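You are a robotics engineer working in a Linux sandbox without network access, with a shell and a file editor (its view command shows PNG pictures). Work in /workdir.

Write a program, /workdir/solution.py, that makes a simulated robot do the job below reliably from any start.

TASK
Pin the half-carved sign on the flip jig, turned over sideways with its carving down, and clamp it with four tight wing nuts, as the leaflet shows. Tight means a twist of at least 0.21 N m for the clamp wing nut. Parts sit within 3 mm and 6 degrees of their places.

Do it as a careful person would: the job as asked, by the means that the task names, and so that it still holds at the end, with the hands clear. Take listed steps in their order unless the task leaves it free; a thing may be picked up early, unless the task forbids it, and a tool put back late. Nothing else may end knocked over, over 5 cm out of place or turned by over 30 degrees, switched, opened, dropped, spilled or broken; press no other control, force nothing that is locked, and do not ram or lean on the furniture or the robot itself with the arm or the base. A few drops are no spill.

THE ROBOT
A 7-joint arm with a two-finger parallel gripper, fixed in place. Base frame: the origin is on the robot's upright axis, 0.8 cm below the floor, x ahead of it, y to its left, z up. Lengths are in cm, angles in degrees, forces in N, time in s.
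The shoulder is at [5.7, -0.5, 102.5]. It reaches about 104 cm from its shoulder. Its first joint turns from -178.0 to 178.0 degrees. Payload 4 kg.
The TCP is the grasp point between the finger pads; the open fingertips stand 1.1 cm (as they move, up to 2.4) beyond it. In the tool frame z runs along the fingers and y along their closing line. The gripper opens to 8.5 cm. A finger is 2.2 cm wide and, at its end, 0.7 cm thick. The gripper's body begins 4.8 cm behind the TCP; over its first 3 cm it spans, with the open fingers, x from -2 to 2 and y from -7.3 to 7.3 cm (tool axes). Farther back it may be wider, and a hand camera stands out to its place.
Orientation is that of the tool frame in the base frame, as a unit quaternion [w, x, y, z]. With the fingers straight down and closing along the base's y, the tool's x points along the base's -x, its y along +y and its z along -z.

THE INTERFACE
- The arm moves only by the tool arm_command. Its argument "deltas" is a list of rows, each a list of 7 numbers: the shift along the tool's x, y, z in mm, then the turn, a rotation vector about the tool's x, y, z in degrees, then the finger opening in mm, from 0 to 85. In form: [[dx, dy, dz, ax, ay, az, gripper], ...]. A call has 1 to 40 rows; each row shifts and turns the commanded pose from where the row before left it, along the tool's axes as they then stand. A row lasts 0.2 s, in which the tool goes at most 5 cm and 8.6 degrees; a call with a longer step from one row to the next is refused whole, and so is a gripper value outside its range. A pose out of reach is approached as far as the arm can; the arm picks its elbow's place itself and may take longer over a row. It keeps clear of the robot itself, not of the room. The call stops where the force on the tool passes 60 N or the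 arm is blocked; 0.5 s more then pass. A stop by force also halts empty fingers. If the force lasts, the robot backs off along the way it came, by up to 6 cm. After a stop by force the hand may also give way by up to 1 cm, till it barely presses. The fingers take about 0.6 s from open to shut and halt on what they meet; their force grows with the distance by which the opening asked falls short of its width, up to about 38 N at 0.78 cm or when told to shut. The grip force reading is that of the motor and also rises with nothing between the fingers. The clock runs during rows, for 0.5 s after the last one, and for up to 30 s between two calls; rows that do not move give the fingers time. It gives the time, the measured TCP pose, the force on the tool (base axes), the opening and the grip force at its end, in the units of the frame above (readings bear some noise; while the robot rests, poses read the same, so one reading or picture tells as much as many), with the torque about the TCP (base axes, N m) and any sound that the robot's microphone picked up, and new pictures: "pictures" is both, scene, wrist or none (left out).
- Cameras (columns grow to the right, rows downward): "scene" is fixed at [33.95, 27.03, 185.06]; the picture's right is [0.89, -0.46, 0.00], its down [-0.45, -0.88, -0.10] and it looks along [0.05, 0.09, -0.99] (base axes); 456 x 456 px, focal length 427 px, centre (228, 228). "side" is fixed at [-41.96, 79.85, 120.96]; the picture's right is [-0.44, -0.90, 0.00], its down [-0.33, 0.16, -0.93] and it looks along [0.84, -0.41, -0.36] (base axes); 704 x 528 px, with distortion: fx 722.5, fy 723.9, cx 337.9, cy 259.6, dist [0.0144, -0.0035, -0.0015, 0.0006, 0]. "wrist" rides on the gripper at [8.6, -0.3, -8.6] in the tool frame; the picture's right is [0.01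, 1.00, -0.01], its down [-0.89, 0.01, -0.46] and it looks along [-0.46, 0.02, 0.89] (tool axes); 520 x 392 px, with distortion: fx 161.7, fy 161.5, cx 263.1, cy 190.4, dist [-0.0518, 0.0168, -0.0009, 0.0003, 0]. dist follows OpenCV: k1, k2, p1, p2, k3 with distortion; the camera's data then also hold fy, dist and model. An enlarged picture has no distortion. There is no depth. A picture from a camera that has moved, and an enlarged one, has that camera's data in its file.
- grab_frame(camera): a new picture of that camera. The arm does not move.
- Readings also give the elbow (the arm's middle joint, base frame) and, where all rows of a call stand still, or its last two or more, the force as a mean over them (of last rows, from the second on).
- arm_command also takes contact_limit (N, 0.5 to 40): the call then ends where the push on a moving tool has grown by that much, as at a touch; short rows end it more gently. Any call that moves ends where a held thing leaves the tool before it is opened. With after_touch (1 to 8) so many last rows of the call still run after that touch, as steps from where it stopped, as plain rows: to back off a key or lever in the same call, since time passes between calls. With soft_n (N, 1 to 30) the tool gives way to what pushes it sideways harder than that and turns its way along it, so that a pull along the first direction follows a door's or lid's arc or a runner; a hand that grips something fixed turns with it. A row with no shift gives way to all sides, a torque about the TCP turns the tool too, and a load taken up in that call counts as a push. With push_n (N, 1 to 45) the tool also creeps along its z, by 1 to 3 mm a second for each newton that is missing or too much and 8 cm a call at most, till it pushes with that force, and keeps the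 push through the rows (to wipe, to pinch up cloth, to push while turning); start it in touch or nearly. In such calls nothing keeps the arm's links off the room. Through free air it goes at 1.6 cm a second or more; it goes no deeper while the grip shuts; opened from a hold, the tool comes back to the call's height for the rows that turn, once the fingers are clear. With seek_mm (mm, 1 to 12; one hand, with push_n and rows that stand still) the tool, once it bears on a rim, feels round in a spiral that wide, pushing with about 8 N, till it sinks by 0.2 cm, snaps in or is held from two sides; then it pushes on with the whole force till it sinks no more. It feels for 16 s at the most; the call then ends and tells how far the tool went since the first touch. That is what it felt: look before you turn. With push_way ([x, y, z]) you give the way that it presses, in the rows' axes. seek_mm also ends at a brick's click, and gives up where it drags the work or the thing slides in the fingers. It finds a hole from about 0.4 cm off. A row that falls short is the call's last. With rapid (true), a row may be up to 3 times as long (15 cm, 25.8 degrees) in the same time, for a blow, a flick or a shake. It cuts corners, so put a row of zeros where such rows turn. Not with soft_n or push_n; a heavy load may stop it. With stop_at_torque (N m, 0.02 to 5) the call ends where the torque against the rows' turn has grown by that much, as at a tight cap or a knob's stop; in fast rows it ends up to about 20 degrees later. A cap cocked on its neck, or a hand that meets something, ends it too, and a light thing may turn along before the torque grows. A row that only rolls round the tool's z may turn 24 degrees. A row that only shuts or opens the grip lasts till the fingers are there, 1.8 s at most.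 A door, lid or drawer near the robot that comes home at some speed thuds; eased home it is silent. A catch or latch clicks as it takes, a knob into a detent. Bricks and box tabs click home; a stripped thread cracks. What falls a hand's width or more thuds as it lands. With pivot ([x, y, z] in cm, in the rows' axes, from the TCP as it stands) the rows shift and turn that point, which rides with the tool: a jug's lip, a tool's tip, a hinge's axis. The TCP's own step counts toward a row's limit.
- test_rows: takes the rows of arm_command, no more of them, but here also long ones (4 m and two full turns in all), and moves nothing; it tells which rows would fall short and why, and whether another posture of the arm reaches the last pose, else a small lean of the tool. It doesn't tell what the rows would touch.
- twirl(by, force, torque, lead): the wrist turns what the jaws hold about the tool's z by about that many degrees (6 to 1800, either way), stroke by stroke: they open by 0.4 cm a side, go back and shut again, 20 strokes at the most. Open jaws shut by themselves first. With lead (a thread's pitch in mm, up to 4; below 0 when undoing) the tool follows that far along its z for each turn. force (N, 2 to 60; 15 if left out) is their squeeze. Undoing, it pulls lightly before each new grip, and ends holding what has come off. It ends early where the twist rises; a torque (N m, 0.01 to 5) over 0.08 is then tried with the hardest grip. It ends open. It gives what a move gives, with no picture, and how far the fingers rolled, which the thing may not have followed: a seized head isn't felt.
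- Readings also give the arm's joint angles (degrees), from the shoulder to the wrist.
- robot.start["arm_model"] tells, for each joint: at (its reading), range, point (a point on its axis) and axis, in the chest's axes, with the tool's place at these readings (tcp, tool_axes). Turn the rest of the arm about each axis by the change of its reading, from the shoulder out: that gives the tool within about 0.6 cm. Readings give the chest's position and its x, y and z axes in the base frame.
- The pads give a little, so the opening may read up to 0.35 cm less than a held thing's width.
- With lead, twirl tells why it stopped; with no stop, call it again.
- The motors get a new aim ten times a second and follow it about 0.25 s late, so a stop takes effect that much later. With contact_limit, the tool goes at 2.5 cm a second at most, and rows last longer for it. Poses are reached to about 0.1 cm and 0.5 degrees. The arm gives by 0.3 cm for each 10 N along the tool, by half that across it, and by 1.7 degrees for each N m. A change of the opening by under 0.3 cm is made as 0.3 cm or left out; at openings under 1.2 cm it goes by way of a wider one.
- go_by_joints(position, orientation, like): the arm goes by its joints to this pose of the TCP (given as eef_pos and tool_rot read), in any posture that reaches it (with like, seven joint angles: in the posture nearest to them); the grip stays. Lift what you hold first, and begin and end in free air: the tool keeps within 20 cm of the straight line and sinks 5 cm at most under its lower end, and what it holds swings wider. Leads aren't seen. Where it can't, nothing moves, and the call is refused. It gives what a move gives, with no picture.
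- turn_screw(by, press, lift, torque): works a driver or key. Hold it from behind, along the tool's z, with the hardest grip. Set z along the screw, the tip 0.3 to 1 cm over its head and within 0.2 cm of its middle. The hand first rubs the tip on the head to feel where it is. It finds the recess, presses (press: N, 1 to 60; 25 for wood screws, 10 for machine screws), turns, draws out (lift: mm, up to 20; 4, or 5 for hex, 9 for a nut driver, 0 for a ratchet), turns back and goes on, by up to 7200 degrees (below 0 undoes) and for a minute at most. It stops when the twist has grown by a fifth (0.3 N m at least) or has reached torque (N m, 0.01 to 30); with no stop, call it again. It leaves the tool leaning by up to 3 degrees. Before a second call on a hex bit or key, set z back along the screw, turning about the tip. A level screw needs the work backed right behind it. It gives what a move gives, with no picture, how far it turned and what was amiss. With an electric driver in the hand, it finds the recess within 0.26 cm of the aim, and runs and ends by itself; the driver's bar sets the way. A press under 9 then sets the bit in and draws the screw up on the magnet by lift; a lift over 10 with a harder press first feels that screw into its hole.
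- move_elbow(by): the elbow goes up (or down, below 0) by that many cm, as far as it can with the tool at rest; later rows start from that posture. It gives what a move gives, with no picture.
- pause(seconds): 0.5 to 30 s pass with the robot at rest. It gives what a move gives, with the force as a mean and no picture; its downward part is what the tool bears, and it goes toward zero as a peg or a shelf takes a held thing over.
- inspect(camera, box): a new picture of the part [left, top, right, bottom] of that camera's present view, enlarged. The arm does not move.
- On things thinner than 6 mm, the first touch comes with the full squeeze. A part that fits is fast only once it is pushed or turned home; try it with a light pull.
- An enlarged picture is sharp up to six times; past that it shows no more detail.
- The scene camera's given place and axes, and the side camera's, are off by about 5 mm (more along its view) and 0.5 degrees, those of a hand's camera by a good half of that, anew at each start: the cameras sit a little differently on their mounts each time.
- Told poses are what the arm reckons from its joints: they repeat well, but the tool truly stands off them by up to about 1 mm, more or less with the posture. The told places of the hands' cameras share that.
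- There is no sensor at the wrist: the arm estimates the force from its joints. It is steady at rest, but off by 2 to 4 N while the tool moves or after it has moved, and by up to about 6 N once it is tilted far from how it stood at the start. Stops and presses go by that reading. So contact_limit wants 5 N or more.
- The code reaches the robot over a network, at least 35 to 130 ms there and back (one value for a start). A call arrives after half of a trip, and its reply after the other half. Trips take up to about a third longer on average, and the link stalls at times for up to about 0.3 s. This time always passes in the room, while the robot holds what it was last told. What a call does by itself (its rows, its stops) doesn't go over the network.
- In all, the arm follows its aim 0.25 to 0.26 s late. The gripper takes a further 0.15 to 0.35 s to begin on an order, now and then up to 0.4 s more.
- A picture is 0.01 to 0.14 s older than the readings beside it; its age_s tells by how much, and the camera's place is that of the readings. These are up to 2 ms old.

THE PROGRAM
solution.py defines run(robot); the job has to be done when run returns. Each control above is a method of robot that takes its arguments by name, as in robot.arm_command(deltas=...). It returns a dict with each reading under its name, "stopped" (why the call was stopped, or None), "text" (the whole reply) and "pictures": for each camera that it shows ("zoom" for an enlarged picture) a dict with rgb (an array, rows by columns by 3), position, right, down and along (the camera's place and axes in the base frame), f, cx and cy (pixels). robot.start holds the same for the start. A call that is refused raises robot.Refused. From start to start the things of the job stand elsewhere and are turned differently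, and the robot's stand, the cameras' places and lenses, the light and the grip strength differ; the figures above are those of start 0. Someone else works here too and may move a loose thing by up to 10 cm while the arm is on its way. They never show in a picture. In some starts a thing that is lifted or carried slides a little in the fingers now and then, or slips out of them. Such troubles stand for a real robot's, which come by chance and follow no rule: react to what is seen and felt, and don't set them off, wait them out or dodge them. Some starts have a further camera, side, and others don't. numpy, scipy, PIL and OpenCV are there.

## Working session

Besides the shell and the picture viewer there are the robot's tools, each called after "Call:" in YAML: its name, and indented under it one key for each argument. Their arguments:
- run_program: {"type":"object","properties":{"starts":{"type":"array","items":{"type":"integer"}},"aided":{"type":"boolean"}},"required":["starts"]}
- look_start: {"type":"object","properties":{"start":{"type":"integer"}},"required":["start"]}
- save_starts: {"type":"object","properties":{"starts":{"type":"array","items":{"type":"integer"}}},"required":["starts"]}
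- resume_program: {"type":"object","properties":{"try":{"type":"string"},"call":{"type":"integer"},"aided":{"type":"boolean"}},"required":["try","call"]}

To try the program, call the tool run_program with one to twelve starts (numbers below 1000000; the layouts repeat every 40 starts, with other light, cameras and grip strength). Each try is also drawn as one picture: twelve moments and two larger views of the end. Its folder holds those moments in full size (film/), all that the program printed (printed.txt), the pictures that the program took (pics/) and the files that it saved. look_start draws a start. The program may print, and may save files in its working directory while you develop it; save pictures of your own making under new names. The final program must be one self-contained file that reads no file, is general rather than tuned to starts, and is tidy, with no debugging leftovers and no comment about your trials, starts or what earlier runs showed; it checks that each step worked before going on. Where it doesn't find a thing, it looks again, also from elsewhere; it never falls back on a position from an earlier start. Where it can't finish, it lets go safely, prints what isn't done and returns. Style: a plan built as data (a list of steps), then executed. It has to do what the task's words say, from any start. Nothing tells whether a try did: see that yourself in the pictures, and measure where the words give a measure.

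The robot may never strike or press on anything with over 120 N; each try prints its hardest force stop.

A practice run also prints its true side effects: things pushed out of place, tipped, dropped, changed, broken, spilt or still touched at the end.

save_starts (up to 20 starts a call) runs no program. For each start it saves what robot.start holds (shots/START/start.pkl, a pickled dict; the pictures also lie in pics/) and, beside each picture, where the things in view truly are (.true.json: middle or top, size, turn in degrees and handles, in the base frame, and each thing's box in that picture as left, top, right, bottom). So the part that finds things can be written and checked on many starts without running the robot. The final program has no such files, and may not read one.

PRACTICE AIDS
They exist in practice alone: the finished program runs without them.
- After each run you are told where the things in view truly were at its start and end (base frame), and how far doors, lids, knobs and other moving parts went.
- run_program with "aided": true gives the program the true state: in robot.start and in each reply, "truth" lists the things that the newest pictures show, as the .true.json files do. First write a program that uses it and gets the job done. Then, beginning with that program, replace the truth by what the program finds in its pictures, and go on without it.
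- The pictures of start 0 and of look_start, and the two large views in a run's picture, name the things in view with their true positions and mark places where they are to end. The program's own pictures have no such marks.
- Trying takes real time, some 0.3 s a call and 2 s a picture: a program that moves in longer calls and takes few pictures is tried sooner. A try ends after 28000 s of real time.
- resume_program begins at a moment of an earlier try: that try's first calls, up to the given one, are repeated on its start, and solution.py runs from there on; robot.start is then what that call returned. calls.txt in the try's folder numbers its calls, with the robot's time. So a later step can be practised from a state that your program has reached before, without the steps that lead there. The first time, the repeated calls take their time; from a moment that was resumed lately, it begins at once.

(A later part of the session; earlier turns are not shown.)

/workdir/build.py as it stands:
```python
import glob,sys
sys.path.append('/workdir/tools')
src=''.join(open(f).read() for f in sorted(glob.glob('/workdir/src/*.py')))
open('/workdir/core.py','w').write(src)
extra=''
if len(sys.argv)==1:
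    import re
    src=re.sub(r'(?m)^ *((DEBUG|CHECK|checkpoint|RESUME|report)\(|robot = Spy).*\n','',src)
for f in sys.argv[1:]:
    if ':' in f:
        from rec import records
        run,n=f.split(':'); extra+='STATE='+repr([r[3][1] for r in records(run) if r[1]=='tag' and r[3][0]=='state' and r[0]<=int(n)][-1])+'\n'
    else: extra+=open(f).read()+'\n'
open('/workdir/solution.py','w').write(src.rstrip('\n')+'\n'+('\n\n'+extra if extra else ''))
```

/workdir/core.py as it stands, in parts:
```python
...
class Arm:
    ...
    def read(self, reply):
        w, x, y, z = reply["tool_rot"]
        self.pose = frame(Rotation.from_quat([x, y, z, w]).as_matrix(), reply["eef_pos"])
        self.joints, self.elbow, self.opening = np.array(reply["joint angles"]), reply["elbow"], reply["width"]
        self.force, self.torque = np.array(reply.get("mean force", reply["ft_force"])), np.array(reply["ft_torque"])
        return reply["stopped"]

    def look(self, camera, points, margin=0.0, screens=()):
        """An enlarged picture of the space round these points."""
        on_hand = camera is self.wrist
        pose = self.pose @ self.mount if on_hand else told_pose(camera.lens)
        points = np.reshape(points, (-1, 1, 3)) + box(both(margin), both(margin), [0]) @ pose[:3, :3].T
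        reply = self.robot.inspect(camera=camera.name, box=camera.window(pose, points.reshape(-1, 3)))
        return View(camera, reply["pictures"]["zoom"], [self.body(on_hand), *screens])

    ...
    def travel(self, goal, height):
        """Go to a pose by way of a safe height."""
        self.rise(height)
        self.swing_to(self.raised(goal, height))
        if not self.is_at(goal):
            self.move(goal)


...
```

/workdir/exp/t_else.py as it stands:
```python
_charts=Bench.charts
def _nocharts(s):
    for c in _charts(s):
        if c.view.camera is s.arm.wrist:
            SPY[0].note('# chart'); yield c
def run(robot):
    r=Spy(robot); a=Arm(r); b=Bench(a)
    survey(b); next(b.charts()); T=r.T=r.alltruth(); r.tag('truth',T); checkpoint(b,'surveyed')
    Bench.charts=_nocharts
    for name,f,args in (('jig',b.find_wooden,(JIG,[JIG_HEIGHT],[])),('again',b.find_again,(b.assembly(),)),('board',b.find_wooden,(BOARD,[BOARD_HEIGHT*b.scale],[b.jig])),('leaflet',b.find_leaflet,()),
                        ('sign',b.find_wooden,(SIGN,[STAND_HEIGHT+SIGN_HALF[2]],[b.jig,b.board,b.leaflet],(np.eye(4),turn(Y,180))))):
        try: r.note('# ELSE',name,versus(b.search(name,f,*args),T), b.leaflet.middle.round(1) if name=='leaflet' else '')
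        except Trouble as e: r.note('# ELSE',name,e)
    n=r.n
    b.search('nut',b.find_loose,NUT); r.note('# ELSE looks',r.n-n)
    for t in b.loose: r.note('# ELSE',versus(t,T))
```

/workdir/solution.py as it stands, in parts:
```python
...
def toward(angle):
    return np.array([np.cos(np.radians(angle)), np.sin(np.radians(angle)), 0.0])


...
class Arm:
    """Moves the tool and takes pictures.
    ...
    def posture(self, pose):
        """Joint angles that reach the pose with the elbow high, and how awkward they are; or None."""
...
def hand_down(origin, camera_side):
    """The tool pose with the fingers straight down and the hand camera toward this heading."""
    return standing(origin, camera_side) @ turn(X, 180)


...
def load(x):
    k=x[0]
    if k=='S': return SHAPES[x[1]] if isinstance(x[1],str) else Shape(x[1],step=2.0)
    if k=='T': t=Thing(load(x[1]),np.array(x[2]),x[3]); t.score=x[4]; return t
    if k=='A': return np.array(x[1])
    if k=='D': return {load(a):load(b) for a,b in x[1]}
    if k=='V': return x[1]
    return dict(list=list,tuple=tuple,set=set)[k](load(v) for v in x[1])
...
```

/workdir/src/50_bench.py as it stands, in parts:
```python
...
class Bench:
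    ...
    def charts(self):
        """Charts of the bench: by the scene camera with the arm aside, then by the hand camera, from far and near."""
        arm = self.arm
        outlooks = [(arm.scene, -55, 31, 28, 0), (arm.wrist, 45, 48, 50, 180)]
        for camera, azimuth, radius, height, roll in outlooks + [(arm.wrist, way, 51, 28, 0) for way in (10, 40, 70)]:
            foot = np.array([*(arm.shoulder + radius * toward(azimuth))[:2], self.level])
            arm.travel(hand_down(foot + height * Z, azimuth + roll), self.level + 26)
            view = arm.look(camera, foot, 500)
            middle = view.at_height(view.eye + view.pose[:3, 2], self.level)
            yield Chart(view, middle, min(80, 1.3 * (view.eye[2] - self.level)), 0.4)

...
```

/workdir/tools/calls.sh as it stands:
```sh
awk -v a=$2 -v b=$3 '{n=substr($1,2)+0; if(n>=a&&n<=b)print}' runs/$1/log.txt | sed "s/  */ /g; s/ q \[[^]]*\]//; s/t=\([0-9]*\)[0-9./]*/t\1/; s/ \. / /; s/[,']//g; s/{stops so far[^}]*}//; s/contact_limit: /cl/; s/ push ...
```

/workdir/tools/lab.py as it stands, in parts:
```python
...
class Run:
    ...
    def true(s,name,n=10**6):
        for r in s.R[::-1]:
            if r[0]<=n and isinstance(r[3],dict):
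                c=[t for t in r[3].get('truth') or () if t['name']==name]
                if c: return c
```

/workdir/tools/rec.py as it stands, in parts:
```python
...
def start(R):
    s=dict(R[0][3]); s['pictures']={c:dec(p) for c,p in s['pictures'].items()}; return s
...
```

```bash
cd /workdir && cat src/40_arm.py; bash tools/calls.sh 047_start33 34 47 260
```

```text
# ---------------------------------------------------------------- the arm

class Arm:
    """Moves the tool and takes pictures.

    Pose, joints and opening are the latest readings; aim is where the motors are taken to pull the tool.
    """

    MAST = np.array([-5.5, 17.0])  # the pole on the robot's own stand
    MAST_ANGLE = 112  # beyond this angle of its first joint the upper arm would meet that pole
    YIELD = 0.02  # cm by which the tool yields away from the robot for each N that it pushes down

    def __init__(self, robot):
        self.robot = robot
        self.read(robot.start)
        self.aim, self.asked_opening = self.pose, min(self.opening, 8.5)
        model = robot.start["arm_model"]
        points, axes = np.array([*model["point"], model["tcp"]]), np.array(model["axis"])
        self.shoulder = robot.start["chest position"] + np.array([*points[0, :2], points[1, 2]])
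        self.foot = self.shoulder[2] - 28.5
        self.upper, self.fore, self.hand = (abs((points[k + 1] - points[k - 1]) @ axes[k]) for k in (2, 4, 6))
        self.limits = np.array(model["range"])
        self.limits[0, 1] = self.MAST_ANGLE
        self.stretch, self.out_of_reach = self.upper + self.fore - 0.6, []
        pictures = robot.start["pictures"]
        self.scene = Camera("scene", pictures["scene"], slack(0.6, 1.2, 0.6, 0.6))
        self.wrist = Camera("wrist", pictures["wrist"], slack(0.4, 0.6, 0.4, 0.4))
        self.mount = inv(self.pose) @ told_pose(pictures["wrist"])

    def read(self, reply):
        w, x, y, z = reply["tool_rot"]
        self.pose = frame(Rotation.from_quat([x, y, z, w]).as_matrix(), reply["eef_pos"])
        self.joints, self.elbow, self.opening = np.array(reply["joint angles"]), reply["elbow"], reply["width"]
        self.force, self.torque = np.array(reply.get("mean force", reply["ft_force"])), np.array(reply["ft_torque"])
        return reply["stopped"]

    def look(self, camera, points, margin=0.0, screens=()):
        """An enlarged picture of the space round these points."""
        on_hand = camera is self.wrist
        pose = self.pose @ self.mount if on_hand else told_pose(camera.lens)
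        points = np.reshape(points, (-1, 1, 3)) + box(both(margin), both(margin), [0]) @ pose[:3, :3].T
        reply = self.robot.inspect(camera=camera.name, box=camera.window(pose, points.reshape(-1, 3)))
        return View(camera, reply["pictures"]["zoom"], [self.body(on_hand), *screens])

    def body(self, fingers_only):
        """The robot's own parts, as a thing that hides others."""
        opening = round(self.opening, 1)
        joints = map(tuple, apply(inv(self.pose), [self.shoulder, self.elbow]).round())
        return Thing(fingers_shape(opening) if fingers_only else arm_shape(opening, *joints, (0, 0, -self.hand)),
                     self.pose)

    def to_wrist(self, pose):
        """The line from the shoulder to the wrist with the tool at this pose."""
        return pose[:3, 3] - self.hand * pose[:3, 2] - self.shoulder

    def posture(self, pose):
        """Joint angles that reach the pose with the elbow high, and how awkward they are; or None."""
        line = self.to_wrist(pose)
        length = norm(line)
        if length > self.stretch + 0.01 or norm(line[:2]) < 20:
            return None
        if any(norm((pose - bad)[:3, 3]) < 6 and norm(turn_vector(pose, bad)) < 12 for bad in self.out_of_reach):
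            return None
        side = unit(np.cross(Z, line))
        along = (self.upper ** 2 - self.fore ** 2 + length ** 2) / (2 * length)
        out = np.sqrt(self.upper ** 2 - along ** 2) * np.cross(unit(line), side)
        for swivel in (0, 15, -15, 30, -30, 45, -45, 60, -60):
            elbow = along * unit(line) + apply(turn(line, swivel), out)
            upper, fore = unit(elbow), unit(line - elbow)
            hinge = unit(np.cross(upper, fore))
            first = min(self.ball_angles(np.column_stack([np.cross(hinge, upper), hinge, upper])),
                        key=lambda q: abs(q[2]))
            forearm = np.column_stack([np.cross(hinge, fore), hinge, fore])
            last = self.ball_angles(forearm.T @ pose[:3, :3] * (-1, -1, 1))[0]
            joints = np.array([*first, angle_between(upper, fore), *last]) * (1, 1, -1, 1, -1, 1, -1)
            room = np.minimum(joints - self.limits[:, 0], self.limits[:, 1] - joints).min()
            links = self.shoulder + np.vstack([spaced(elbow, line, 3), spaced(line, line + 20 * pose[:3, 2], 3)])
            to_mast = norm(links[:, :2] - self.MAST, axis=1).min()
            if room > 3 and joints[5] > 12 and elbow[2] > -8 and to_mast > 9.5:
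                cramped = max(0, 20 - room) + max(0, 25 - joints[5]) + 5 * max(0, 13 - to_mast)
                return joints, abs(swivel) / 20 + cramped / 10 + (joints[6] / 130) ** 2
        return None

    @staticmethod
    def ball_angles(r):
        """Both sets of turns about z, y and z that make up a rotation."""
        a, b, c = heading(r[:2, 2]), angle_between(r[:, 2], Z), heading((-r[2, 0], r[2, 1]))
        return [(a, b, c), (wrap(a + 180), -b, wrap(c + 180))]

    def leaned(self, pose, about, spare=0.0):
        """The pose, leaned about a point as little as brings it within reach."""
        axis = np.cross(about - self.shoulder, Z)
        for angle in np.arange(0, 60, 0.5):
            leaned = turn(axis, angle, about) @ pose
            if norm(self.to_wrist(leaned)) <= self.stretch - spare:
                break
        return leaned

    def drawn_in(self, pose, spare=0.0):
        """The pose, shifted level toward the robot if it is out of reach."""
        line = self.to_wrist(pose)
        excess = norm(line[:2]) - np.sqrt((self.stretch - spare) ** 2 - line[2] ** 2)
        return shift(-max(excess, 0) * unit(line * (1, 1, 0))) @ pose

    def raised(self, pose, height):
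        return self.drawn_in(shift(Z * max(0, height - pose[2, 3])) @ pose)

    def command(self, rows, **options):
        """Run rows of six numbers, or of seven with the opening in cm; tell why they stopped."""
        for first in range(0, len(rows), 40):
            deltas = []
            for row in rows[first:first + 40]:
                self.asked_opening = row[6] if len(row) > 6 else self.asked_opening
                self.aim = self.aim @ shift(row[:3]) @ turn(row[3:6], norm(row[3:6]))
                deltas.append((np.array([*row[:6], self.asked_opening]) * (10, 10, 10, 1, 1, 1, 10)).tolist())
            stopped = self.read(self.robot.arm_command(deltas=deltas, **options))
            self.aim = between(self.aim, self.pose, 0.35 if self.is_at(self.aim) and not stopped else 1)
            if stopped:
                return stopped
        return None

    def step(self, goal, stride=3.0, turning=7.0, via=(), **options):
        """Go straight toward a pose, by at most stride cm and turning degrees a row."""
        rows = []
        for start, end in zip([self.aim, *via], [*via, goal]):
            way, spin = end[:3, 3] - start[:3, 3], turn_vector(start, end)
            count = int(max(norm(way) / stride, norm(spin) / turning)) + 1
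            rows += [[*(way @ (start @ turn(spin, norm(spin) * k / count))[:3, :3] / count), *(spin / count)]
                     for k in range(count)]
        return self.command(rows, **options)

    def miss(self, goal):
        return norm(goal[:3, 3] - self.pose[:3, 3])

    def is_at(self, goal):
        return self.miss(goal) < 0.25 and norm(turn_vector(self.pose, goal)) < 1.2

    def try_move(self, goal, stride, turning, via):
        """Go straight toward a pose through free air; tell whether the tool got there."""
        for path in (via, (), ()):
            stopped = self.step(goal, stride, turning, path)
            if stopped:
                raise Trouble(f"the arm was stopped ({stopped})")
            if self.is_at(goal):
                return True
        return False

    def move(self, goal, stride=3.0, turning=7.0, via=()):
        if not self.try_move(goal, stride, turning, via):
            self.out_of_reach.append(goal)
            raise Trouble("the arm fell short of a pose")

    def settle(self, goal, marks):
        """Creep to a pose until these points of the tool frame are closely in place, or something is in the way."""
        free = self.force
        for tolerance in np.linspace(0.05, 0.1, 10):
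            self.step(goal, 0.5, 3.0)
            off = norm((apply(goal, marks) - apply(self.pose, marks)) * (1, 1, 0.5), axis=1).max()
            if off < tolerance or norm(self.force - free) > 8:
                return

    def feel(self, goal, limit=7, stride=0.4):
        """Go straight to a pose, but stop at a touch; tell whether there was one."""
        return bool(self.step(goal, stride, 2.0, contact_limit=limit))

    def reach(self, goal, stride=0.4):
        """Feel the way to a pose; tell whether the tool got there."""
        return any(not self.feel(goal, limit, stride) or self.miss(goal) < 0.25 for limit in (7, 5))

    @property
    def outward(self):
        return unit((self.pose[:3, 3] - self.shoulder) * (1, 1, 0))

    def steering(self, over, force):
        """Rows that keep the fingertips over their place in a pose while the push changes to a force."""
        tips, aside = fingertip(0) * Z, self.force * (1, 1, 0)
        way = apply(over, tips) - apply(self.pose, tips) + 0.015 * max(0, norm(aside) - 4) * unit(aside)
        way -= self.YIELD * (force - self.force[2]) * self.outward
        return [[*(way * (0.5, 0.5, 0)) @ self.pose[:3, :3], 0, 0, 0]] * 2

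    def press(self, force, over=None, seek=0):
        """Push down, keeping over a pose if one is given; on a rim, feel round for the hole within seek mm.
        Beyond the 45 N that can be asked, the push is slanted so that 45 N are its share along the slant."""
        share = min(1.0, 45 / force)
        way = -share * Z - np.sqrt(1 - share ** 2) * self.outward
        rows = [[0] * 6] * 3 if over is None else self.steering(over, force)
        self.command(rows + [[0] * 6] * 4, push_n=min(force, 45), push_way=(way @ self.pose[:3, :3]).tolist(),
                     **({"seek_mm": seek} if seek else {}))

    def press_down_to(self, goal, most=52):
        """Push ever harder until the tool has sunk firmly to a pose, then ease off; tell how far it falls short."""
        for force in (10, 15, 21, 27, 33, 39, 45, 45, 48, 52, 52):
            there = self.pose[2, 3] < goal[2, 3] + 0.12
            self.press(force, goal)
            if there and force > 25 or force >= most:
                break
        for force in np.linspace(force, 3, int(force / 10) + 2)[1:]:
            self.press(float(force), goal)
        return self.pose[2, 3] - goal[2, 3]

    def grip(self, opening, rows=1):
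        """Bring the fingers to an opening, over so many rows."""
        openings = np.linspace(self.opening, opening, rows + 1)[1:].clip(0, 8.5)
        self.command([[0] * 6 + [width] for width in openings] + [[0] * 6])

    def rise(self, height):
        if self.pose[2, 3] < height - 0.5:
            self.step(self.raised(self.aim, height))

    def can_slide_to(self, goal, most_roll=120):
        """Whether a straight move gets to a pose in its good posture."""
        found = self.posture(goal)
        if found is None:
            return False
        change = np.abs(found[0] - self.joints)
        sweep = abs(wrap(heading(self.to_wrist(goal)) - heading(self.to_wrist(self.pose))))
        return self.joints[5] > 10 and sweep < 60 and change[2] < 55 and change[4] < 80 and change[6] < most_roll

    def slide_to(self, goal, joints):
        """Try a straight move to a pose with about these joint angles; tell whether the tool got there."""
        roll = self.joints[6] - joints[6]
        via = [self.aim @ turn(Z, share * (roll - 60 * np.sign(roll))) for share in (0.5, 1) if abs(roll) > 90]
        return self.try_move(goal, 3.0, 8.0, via)

    def swing_to(self, goal, splits=2):
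        """Go to a pose in free air, in a good posture."""
        found = self.posture(goal)
        if found is None:
            return self.move(goal)
        if self.can_slide_to(goal, 360) and self.slide_to(goal, found[0]):
            return None
        x, y, z, w = map(float, Rotation.from_matrix(goal[:3, :3]).as_quat())
        self.rise(goal[2, 3] + 5)
        try:
            self.read(self.robot.go_by_joints(position=self.raised(goal, goal[2, 3] + 5)[:3, 3].tolist(),
                                              orientation=[w, x, y, z], like=found[0].tolist()))
            self.aim = self.pose
        except self.robot.Refused:
            if splits:
                sweep = wrap(heading(self.to_wrist(goal)) - heading(self.to_wrist(self.pose)))
                halfway = (turn(Z, sweep / 2, self.shoulder)
                           @ between(self.pose, turn(Z, -sweep, self.shoulder) @ goal, 0.5))
                self.swing_to(self.drawn_in(halfway, 4), splits - 1)
                self.swing_to(goal, splits - 1)
        return self.move(goal)

    def travel(self, goal, height):
        """Go to a pose by way of a safe height."""
        self.rise(height)
        self.swing_to(self.raised(goal, height))
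        if not self.is_at(goal):
            self.move(goal)


def hand_down(origin, camera_side):
    """The tool pose with the fingers straight down and the hand camera toward this heading."""
    return standing(origin, camera_side) @ turn(X, 180)


[35] # STATE surveyed
[36] arm 1 t55 [23.79 -25.4 102.36] F [-0.3 -0.5 1.7] M [0.0 0.13 0.19] w 5.04 
[38] arm 22 t61 [39.45 32.62 123.77] F [-0.5 -1.5 0.1] M [0.26 0.03 -0.08] w 5.0 {out of reach approached as far as the arm can: row 22 (row 22: joint 6 7 at its end (1 is at the shoulder); short by 1.6 cm and 2.0 degrees)}
[39] arm 1 t61 [39.58 32.86 123.79] F [-0.9 -1.4 -0.1] M [0.28 0.02 0.0] w 5.0 {out of reach approached as far as the arm can: row 1 (row 1: joint 6 7 at its end (1 is at the shoulder); short by 1.3 cm and 2.0 degrees)}
[40] arm 1 t62 [39.6 32.9 123.78] F [-0.7 -1.2 1.7] M [0.36 -0.25 0.0] w 5.0 {out of reach approached as far as the arm can: row 1 (row 1: joint 6 7 at its end (1 is at the shoulder); short by 1.1 cm and 2.0 degrees)}
[40] # ELSE jig the arm fell short of a pose
[41] go_ 0 t72 [23.77 -25.37 107.37] F [-0.7 -1.3 1.4] M [0.19 -0.29 0.04] w 5.0 
[42] arm 2 t73 [23.73 -25.42 102.38] F [0.2 -0.9 2.3] M [0.36 0.18 0.07] w 5.04 
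[44] arm 22 t78 [39.69 32.63 123.67] F [-1.3 -1.9 2.8] M [0.21 -0.31 -0.01] w 5.0 {out of reach approached as far as the arm can: row 22 (row 22: joint 6 7 at its end (1 is at the shoulder); short by 1.5 cm and 2.0 degrees)}
[45] arm 1 t79 [39.76 32.92 123.79] F [-1.9 -0.6 2.4] M [0.15 -0.29 0.14] w 5.0 {out of reach approached as far as the arm can: row 1 (row 1: joint 6 7 at its end (1 is at the shoulder); short by 1.2 cm and 1.0 degrees)}
[46] arm 1 t80 [39.76 32.94 123.78] F [-1.6 -1.3 1.3] M [0.3 -0.11 -0.07] w 5.0 {out of reach approached as far as the arm can: row 1 (row 1: joint 6 7 at its end (1 is at the shoulder); short by 1.1 cm and 1.0 degrees)}
[46] # ELSE again the arm fell short of a pose
[47] go_ 0 t89 [23.75 -25.38 107.37] F [0.9 -0.5 1.4] M [0.24 0.19 -0.01] w 5.0 
```

```bash
cd /workdir && python3 build.py >/dev/null && cat > /tmp/p.py <<'E'
import sys,pickle,glob
sys.path.insert(0,'/workdir')
from solution import *
class R: pass
f=sorted(glob.glob('/workdir/shots/*/start.pkl'))[0]
r=R(); r.start=pickle.load(open(f,'rb'))
a=Arm(r); print(a.limits.T, a.shoulder)
lev=a.shoulder[2]-28.7
for az,rad,h,roll in [(45,48,50,180),(45,48,50,-150),(45,48,50,150),(45,48,44,180),(45,48,44,150),(45,48,44,-150),(45,50,40,150),(45,50,40,-150),(45,55,42,-130),(45,55,42,130),(45,42,44,-150),(45,42,44,150)]:
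    foot=np.array([*(a.shoulder+rad*toward(az))[:2],lev])
    p=a.posture(hand_down(foot+h*Z,az+roll))
    print(az,rad,h,roll,None if p is None else (p[0].round(0),round(p[1],1)))
E
python3 /tmp/p.py; bash tools/calls.sh 047_start13 36 40 200; python3 - <<'E'
import json,glob,numpy as np
A=[]
for f in glob.glob('/workdir/shots/*/pics/*scene*.true.json'):
    d=json.load(open(f))
    it=d if isinstance(d,list) else d.get('things',d)
    if isinstance(it,dict): it=[dict(name=k,**v) for k,v in it.items()]
    for t in it:
        if 'leaflet' in t.get('name',''):
            m=t.get('middle') or t.get('top')
            A.append((np.degrees(np.arctan2(m[1]+.5,m[0]-5.7)),np.hypot(m[0]-5.7,m[1]+.5)))
A=np.array(A); print(len(A),A.min(0),A.max(0),np.percentile(A,[10,50,90],axis=0))
E
```

```text
[[-175. -126. -175.    2. -175. -117. -175.]
 [ 112.  126.  175.  145.  175.  117.  175.]] [  6.     0.   102.48]
45 48 50 180 None
45 48 50 -150 None
45 48 50 150 None
45 48 44 180 (array([ 23.,  29., -48.,  50.,  22., 108., 165.]), np.float64(4.2))
45 48 44 150 (array([ 45.,  25.,  -0.,  50.,  -0., 105., 150.]), np.float64(2.1))
45 48 44 -150 (array([  45.,   25.,    0.,   50.,   -0.,  105., -150.]), np.float64(2.1))
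45 50 40 150 (array([ 45.,  27.,  -0.,  55.,  -0.,  99., 150.]), np.float64(1.5))
45 50 40 -150 (array([  45.,   27.,   -0.,   55.,   -0.,   99., -150.]), np.float64(1.5))
45 55 42 -130 (array([  45.,   37.,   -0.,   33.,   -0.,  110., -130.]), np.float64(2.3))
45 55 42 130 (array([ 45.,  37.,  -0.,  33.,  -0., 110., 130.]), np.float64(2.3))
45 42 44 -150 (array([  45.,   15.,    0.,   64.,   -0.,  100., -150.]), np.float64(1.7))
45 42 44 150 (array([ 45.,  15.,   0.,  64.,  -0., 100., 150.]), np.float64(1.7))
[36] arm 1 t54 [23.79 -25.34 101.24] F [0.7 0.2 0.1] M [-0.12 0.11 -0.12] w 5.0 
[38] arm 22 t59 [39.81 34.01 123.05] F [-0.3 -0.5 1.3] M [-0.02 -0.03 -0.11] w 5.0 
[39] # chart
[40] # ELSE jig jig sc=0.82 tilt0 ERR [-0.06 0.07 -0.07] 0 Traceback (most recent call last):
  File "<stdin>", line 10, in <module>
TypeError: 'NoneType' object is not subscriptable
```

```bash
cd /workdir && python3 - <<'E'
import json,glob,numpy as np
A=[]
fs=glob.glob('/workdir/shots/*/pics/*scene*.true.json')
d=json.load(open(fs[0])); print(str(d)[:600])
for f in fs:
    d=json.load(open(f))
    it=d if isinstance(d,list) else d.get('things',d)
    if isinstance(it,dict): it=[dict(name=k,**v) for k,v in it.items()]
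    for t in it:
        if 'leaflet' in t.get('name',''):
            m=[v for k,v in t.items() if isinstance(v,list) and len(v)==3][0]
            A.append((np.degrees(np.arctan2(m[1]+.5,m[0]-5.7)),np.hypot(m[0]-5.7,m[1]+.5)))
A=np.array(A); print(len(A),A.min(0),A.max(0),np.percentile(A,[10,50,90],axis=0))
E
```

```text
{'time_s': 0.0, 'things': [{'name': 'flip jig', 'centre': [52.3, 42.4, 78.0], 'size': [20.5, 28.6, 8.5], 'yaw': -44.0, 'tilt': 0, 'foot_top_z': [73.8, 82.3], 'box': [76, 190, 240, 332]}, {'name': 'half-carved sign', 'centre': [43.8, 66.0, 79.7], 'size': [16.4, 15.3, 1.2], 'yaw': 29.0, 'tilt': 0, 'foot_top_z': [79.1, 80.3], 'box': [0, 275, 111, 391]}, {'name': 'dowel pin', 'centre': [56.5, 18.3, 76.3], 'size': [0.6, 0.6, 4.1], 'yaw': -14.0, 'tilt': 0, 'foot_top_z': [74.3, 78.4]}, {'name': 'dowel pin', 'centre': [61.5, 10.6, 76.3], 'size': [0.6, 0.6, 4.1], 'yaw': 103.0, 'tilt': 0, 'foot_top_z': 
6 [33.6365034  77.60908452] [53.57446207 89.00168538] [[36.94053984 79.74553639]
 [44.0122396  82.03657721]
 [50.20093762 85.76208358]]
```

```bash
cd /workdir && python3 - <<'E'
p='src/50_bench.py'
s=open(p).read()
old=s[s.index("        outlooks = [(arm.scene"):s.index("            view = arm.look(camera, foot, 500)")]
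new='''        outlooks = [(arm.scene, -55, 31, 28, 0), (arm.wrist, 45, 47, 44, 155)]
        for camera, azimuth, radius, height, roll in outlooks + [(arm.wrist, way, 51, 28, 0) for way in (10, 40, 70)]:
            foot = np.array([*(arm.shoulder + radius * toward(azimuth))[:2], self.level])
            outlook = hand_down(foot + height * Z, azimuth + roll)
            if arm.posture(outlook):
                arm.travel(outlook, self.level + 26)
            elif camera is arm.wrist:
                continue
'''
open(p,'w').write(s.replace(old,new))
E
python3 build.py && cat >> /tmp/p.py <<'E'
print()
for dl in (-1.2,0,1.2):
  for az,rad,h,roll in [(-55,31,28,0),(45,47,44,155),(10,51,28,0),(40,51,28,0),(70,51,28,0)]:
    foot=np.array([*(a.shoulder+rad*toward(az))[:2],lev+dl])
    p=a.posture(hand_down(foot+h*Z,az+roll))
    print(az,rad,h,roll,None if p is None else (p[0].round(0),round(p[1],1)))
E
python3 /tmp/p.py | tail -15; python3 build.py exp/devbase.py exp/t_else.py
```

```text
-55 31 28 0 (array([-55.,   3.,   0., 111.,   0.,  66.,  -0.]), np.float64(0.0))
45 47 44 155 (array([ 45.,  23.,  -0.,  56.,  -0., 101., 155.]), np.float64(1.9))
10 51 28 0 (array([10., 29., -0., 75.,  0., 76., -0.]), np.float64(0.0))
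40 51 28 0 (array([40., 29.,  0., 75.,  0., 76., -0.]), np.float64(0.0))
70 51 28 0 (array([70., 29., -0., 75.,  0., 76., -0.]), np.float64(0.0))
-55 31 28 0 (array([-55.,   3.,  -0., 109.,   0.,  68.,  -0.]), np.float64(0.0))
45 47 44 155 (array([ 45.,  23.,   0.,  53.,  -0., 104., 155.]), np.float64(2.1))
10 51 28 0 (array([10., 29.,  0., 73.,  0., 78., -0.]), np.float64(0.0))
40 51 28 0 (array([40., 29., -0., 73.,  0., 78., -0.]), np.float64(0.0))
70 51 28 0 (array([70., 29.,  0., 73.,  0., 78., -0.]), np.float64(0.0))
-55 31 28 0 (array([-55.,   2.,   0., 108.,   0.,  70.,  -0.]), np.float64(0.0))
45 47 44 155 (array([ 45.,  24.,  -0.,  50.,  -0., 106., 155.]), np.float64(2.4))
10 51 28 0 (array([10., 28.,  0., 72.,  0., 80., -0.]), np.float64(0.0))
40 51 28 0 (array([40., 28.,  0., 72.,  0., 80., -0.]), np.float64(0.0))
70 51 28 0 (array([70., 28.,  0., 72.,  0., 80., -0.]), np.float64(0.0))
```

Call:
run_program:
  starts: [33,75,13]
  aided: true

```text
start 33: the program ran to its end; ended at 212 s after 123 calls; force stops 0; side effects: none; picture: runs/048_start33/film.png
truly, at the start (base frame, cm): flip jig middle [35.6, 53.7, 78.8], turned 149.0 degrees; half-carved sign middle [8.4, 67.2, 80.6], turned 159.0 degrees; dowel pin middle [51.0, 26.2, 77.0], turned 86.0 degrees; dowel pin middle [60.3, 23.5, 77.0], turned -169.0 degrees; toe clamp middle [52.5, 41.6, 77.2], turned -123.0 degrees; toe clamp middle [66.1, 28.7, 77.2], turned 167.0 degrees; toe clamp middle [57.7, 44.8, 77.2], turned 57.0 degrees; toe clamp middle [61.6, 32.9, 77.2], turned 145.0 degrees; clamp wing nut middle [47.6, 26.9, 76.8], turned -26.0 degrees; clamp wing nut middle [50.3, 36.5, 76.8], turned -71.0 degrees; clamp wing nut middle [74.7, 40.5, 75.0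], turned 152.0 degrees; clamp wing nut middle [63.6, 24.1, 76.8], turned 94.0 degrees; clamp board middle [58.8, 35.8, 75.2], turned -16.0 degrees
truly, at the end (base frame, cm): flip jig middle [35.6, 53.7, 78.8], turned 149.0 degrees; half-carved sign middle [8.4, 67.2, 80.6], turned 159.0 degrees; dowel pin middle [51.0, 26.2, 77.0], turned 86.0 degrees; dowel pin middle [60.3, 23.5, 77.0], turned -169.0 degrees; toe clamp middle [52.5, 41.6, 77.2], turned -123.0 degrees; toe clamp middle [66.1, 28.7, 77.2], turned 167.0 degrees; toe clamp middle [57.7, 44.8, 77.2], turned 57.0 degrees; toe clamp middle [61.6, 32.9, 77.2], turned 145.0 degrees; clamp wing nut middle [47.6, 26.9, 76.8], turned -26.0 degrees; clamp wing nut middle [50.3, 36.5, 76.8], turned -71.0 degrees; clamp wing nut middle [74.7, 40.5, 75.0], turned 152.0 degrees; clamp wing nut middle [63.6, 24.1, 76.8], turned 94.0 degrees

start 75: the program ran to its end; ended at 202 s after 114 calls; force stops 0; side effects: none; picture: runs/048_start75/film.png
truly, at the start (base frame, cm): flip jig middle [53.3, 32.7, 77.9], turned -137.0 degrees; half-carved sign middle [31.7, 48.0, 79.8], turned -68.0 degrees; dowel pin middle [56.7, 4.2, 76.3], turned -55.0 degrees; dowel pin middle [62.2, -2.5, 76.3], turned 147.0 degrees; toe clamp middle [68.1, 10.3, 76.5], turned -152.0 degrees; toe clamp middle [77.5, 3.7, 76.5], turned 113.0 degrees; toe clamp middle [75.1, 23.0, 75.0], turned 132.0 degrees; toe clamp middle [63.0, -6.5, 76.5], turned 172.0 degrees; clamp wing nut middle [51.0, 4.7, 75.1], turned 153.0 degrees; clamp wing nut middle [63.4, 8.9, 76.2], turned 63.0 degrees; clamp wing nut middle [76.9, 10.2, 76.2], turned 98.0 degrees; clamp wing nut middle [71.5, 5.3, 76.2],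 turned 141.0 degrees; batten board middle [30.4, 49.1, 76.6], turned -21.0 degrees
truly, at the end (base frame, cm): flip jig middle [53.3, 32.7, 77.9], turned -137.0 degrees; half-carved sign middle [31.7, 48.0, 79.8], turned -68.0 degrees; dowel pin middle [56.7, 4.2, 76.3], turned -55.0 degrees; dowel pin middle [62.2, -2.5, 76.3], turned 147.0 degrees; toe clamp middle [68.1, 10.3, 76.5], turned -152.0 degrees; toe clamp middle [77.5, 3.7, 76.5], turned 113.0 degrees; toe clamp middle [75.1, 23.0, 75.0], turned 132.0 degrees; toe clamp middle [63.0, -6.5, 76.5], turned 172.0 degrees; clamp wing nut middle [51.0, 4.7, 75.1], turned 153.0 degrees; clamp wing nut middle [63.4, 8.9, 76.2], turned 63.0 degrees; clamp wing nut middle [76.9, 10.2, 76.2], turned 98.0 degrees; clamp wing nut middle [71.5, 5.3, 76.2], turned 141.0 degrees

start 13: the program ran to its end; ended at 235 s after 178 calls; force stops 0; side effects: none; picture: runs/048_start13/film.png
truly, at the start (base frame, cm): flip jig middle [35.6, 36.2, 77.4], turned -44.0 degrees; half-carved sign middle [25.1, 58.6, 79.4], turned 12.0 degrees; dowel pin middle [43.7, 19.2, 75.7], turned -58.0 degrees; dowel pin middle [49.7, 12.4, 75.7], turned -10.0 degrees; toe clamp middle [53.0, 30.6, 75.9], turned -134.0 degrees; toe clamp middle [60.6, 23.4, 75.9], turned 34.0 degrees; toe clamp middle [75.0, 26.5, 74.1], turned 50.0 degrees; toe clamp middle [69.7, 15.1, 74.1], turned 82.0 degrees; clamp wing nut middle [43.4, 22.4, 75.5], turned -13.0 degrees; clamp wing nut middle [50.4, 27.2, 75.5], turned 102.0 degrees; clamp wing nut middle [55.5, 11.0, 75.5], turned -98.0 degrees; clamp wing nut middle [66.1, 26.5, 75.5], turned 72.0 degrees; clamp board middle [54.6, 22.8, 74.0], turned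 -48.0 degrees; leaflet middle [64.7, 56.5, 86.4], turned -63.0 degrees
truly, at the end (base frame, cm): flip jig middle [35.6, 36.2, 77.4], turned -44.0 degrees; half-carved sign middle [25.1, 58.6, 79.4], turned 12.0 degrees; dowel pin middle [43.7, 19.2, 75.7], turned -58.0 degrees; dowel pin middle [49.7, 12.4, 75.7], turned -10.0 degrees; toe clamp middle [53.0, 30.6, 75.9], turned -134.0 degrees; toe clamp middle [60.6, 23.4, 75.9], turned 34.0 degrees; toe clamp middle [75.0, 26.5, 74.1], turned 50.0 degrees; toe clamp middle [69.7, 15.1, 74.1], turned 82.0 degrees; clamp wing nut middle [43.4, 22.4, 75.5], turned -13.0 degrees; clamp wing nut middle [50.4, 27.2, 75.5], turned 102.0 degrees; clamp wing nut middle [55.5, 11.0, 75.5], turned -98.0 degrees; clamp wing nut middle [66.1, 26.5, 75.5], turned 72.0 degrees
```

```bash
cd /workdir && grep "ELSE" runs/048_start*/log.txt | cut -c10-160; python3 build.py; wc solution.py; awk 'length>120' solution.py | wc -l; python3 -m pyflakes solution.py 2>&1 | head; grep -n "DEBUG\|CHECK\|checkpoint\|Spy\|RESUME\|truth\|open(" solution.py
```

```text
start13/log.txt:[42] # ELSE jig jig sc=0.80 tilt=0.0/0 ERR [ 0.01  0.03 -0.  ] 0 
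start13/log.txt:[50] # ELSE again jig sc=0.81 tilt=0.0/0 ERR [0.   0.03 0.03] 0 
start13/log.txt:[58] # ELSE board board sc=0.90 tilt=0.0 m=[54.66 22.78 74.07] yaw=131.7 
start13/log.txt:[65] # ELSE leaflet leaflet sc=0.75 tilt=0.0 m=[62.43 55.37 85.87] yaw=-62.2 [63.  55.4 85.4]
start13/log.txt:[73] # ELSE sign sign sc=0.96 tilt=0.0/0 ERR [-0.03 -0.17  0.17] -0 
start13/log.txt:[178] # ELSE looks 105
start13/log.txt:[178] # ELSE clamp sc=0.89 tilt=0.5/0 ERR [-0.01  0.08  0.01] -180
start13/log.txt:[178] # ELSE clamp sc=0.87 tilt=0.6/0 ERR [-0.02  0.03  0.01] -180
start13/log.txt:[178] # ELSE clamp sc=0.80 tilt=1.3/0 ERR [0.08 0.08 0.09] 0
start13/log.txt:[178] # ELSE nut sc=0.72 tilt=0.9/0 ERR [0.04 0.05 0.07] -0
start13/log.txt:[178] # ELSE nut sc=0.69 tilt=0.3/0 ERR [0.09 0.03 0.07] 179
start13/log.txt:[178] # ELSE nut sc=0.67 tilt=1.5/0 ERR [0.06 0.06 0.07] -180
start13/log.txt:[178] # ELSE nut sc=0.62 tilt=3.3/0 ERR [0.15 0.07 0.07] 9
start13/log.txt:[178] # ELSE pin sc=0.71 tilt=0.4/0 ERR [ 0.05 -0.01  0.03] 10
start13/log.txt:[178] # ELSE pin sc=0.65 tilt=0.2/0 ERR [ 0.11 -0.01  0.03] -38
start13/log.txt:[178] # ELSE clamp sc=0.66 tilt=94.6/0 ERR [-21.    27.58   5.6 ] 16
start33/log.txt:[45] # ELSE jig jig sc=0.66 tilt=0.0/0 ERR [-0.32  0.2  -0.37] 0 
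start33/log.txt:[54] # ELSE again jig sc=0.76 tilt=0.0/0 ERR [-0.18  0.08  0.06] 0 
start33/log.txt:[62] # ELSE board board sc=0.85 tilt=0.0 m=[58.58 36.01 75.26] yaw=-16.1 
start33/log.txt:[75] # ELSE leaflet leaflet is not to be seen
start33/log.txt:[84] # ELSE sign sign sc=0.95 tilt=0.0/0 ERR [-0.11 -0.21  0.59] 0 
start33/log.txt:[123] # ELSE looks 39
start33/log.txt:[123] # ELSE clamp sc=0.88 tilt=0.9/0 ERR [-0.32  0.27  0.03] -179
start33/log.txt:[123] # ELSE clamp sc=0.83 tilt=0.3/0 ERR [-0.34  0.2   0.03] 180
start33/log.txt:[123] # ELSE clamp sc=0.80 tilt=0.2/0 ERR [-0.27  0.24  0.03] 180
start33/log.txt:[123] # ELSE clamp sc=0.78 tilt=0.3/0 ERR [-0.27  0.17  0.04] -180
start33/log.txt:[123] # ELSE nut sc=0.69 tilt=0.8/0 ERR [-0.28  0.16  0.07] -180
start33/log.txt:[123] # ELSE nut sc=0.68 tilt=0.9/0 ERR [-0.21  0.19  0.07] -179
start33/log.txt:[123] # ELSE nut sc=0.63 tilt=3.8/0 ERR [-0.2   0.31  0.07] 8
start33/log.txt:[123] # ELSE nut sc=0.57 tilt=3.5/0 ERR [-0.28  0.34  0.03] -12
start33/log.txt:[123] # ELSE pin sc=0.70 tilt=0.1/0 ERR [-0.27  0.24  0.04] 78
start33/log.txt:[123] # ELSE pin sc=0.50 tilt=87.5/0 ERR [-42.03  31.01  -2.24] 54
start75/log.txt:[41] # ELSE jig jig sc=0.00 tilt=0.0/0 ERR [0.02 0.06 0.14] 0 
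start75/log.txt:[49] # ELSE again jig sc=0.85 tilt=0.0/0 ERR [ 0.11  0.05 -0.06] 0 
start75/log.txt:[57] # ELSE board board sc=0.71 tilt=0.0 m=[67.4   7.3  74.61] yaw=-50.3 
start75/log.txt:[70] # ELSE leaflet leaflet sc=0.67 tilt=0.0 m=[24.22 19.93 87.69] yaw=-90.5 [73.2 47.3 85.8]
start75/log.txt:[79] # ELSE sign sign sc=0.95 tilt=0.0/0 ERR [0.11 0.04 0.05] -0 
start75/log.txt:[114] # ELSE looks 35
start75/log.txt:[114] # ELSE clamp sc=0.91 tilt=0.6/0 ERR [ 0.22 -0.05 -0.12] -180
start75/log.txt:[114] # ELSE clamp sc=0.87 tilt=0.6/0 ERR [ 0.18  0.01 -0.12] -180
start75/log.txt:[114] # ELSE clamp sc=0.87 tilt=0.6/0 ERR [ 0.27  0.07 -0.13] -180
start75/log.txt:[114] # ELSE clamp sc=0.86 tilt=4.4/5 ERR [ 0.37  0.01 -0.27] -180
start75/log.txt:[114] # ELSE nut sc=0.75 tilt=1.0/0 ERR [ 0.19  0.05 -0.15] 0
start75/log.txt:[114] # ELSE nut sc=0.65 tilt=2.1/0 ERR [ 0.12  0.08 -0.15] -0
start75/log.txt:[114] # ELSE nut sc=0.65 tilt=0.8/0 ERR [ 0.3   0.09 -0.15] -3
start75/log.txt:[114] # ELSE nut sc=0.47 tilt=143.7/0 ERR [19.48 -2.4  -1.3 ] 53
start75/log.txt:[114] # ELSE pin sc=0.62 tilt=0.1/0 ERR [ 0.13 -0.02 -0.09] -175
start75/log.txt:[114] # ELSE pin sc=0.56 tilt=0.4/0 ERR [ 0.21 -0.05 -0.09] -17
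  2293  13731 109705 solution.py
0
python3.13: No module named pyflakes
```

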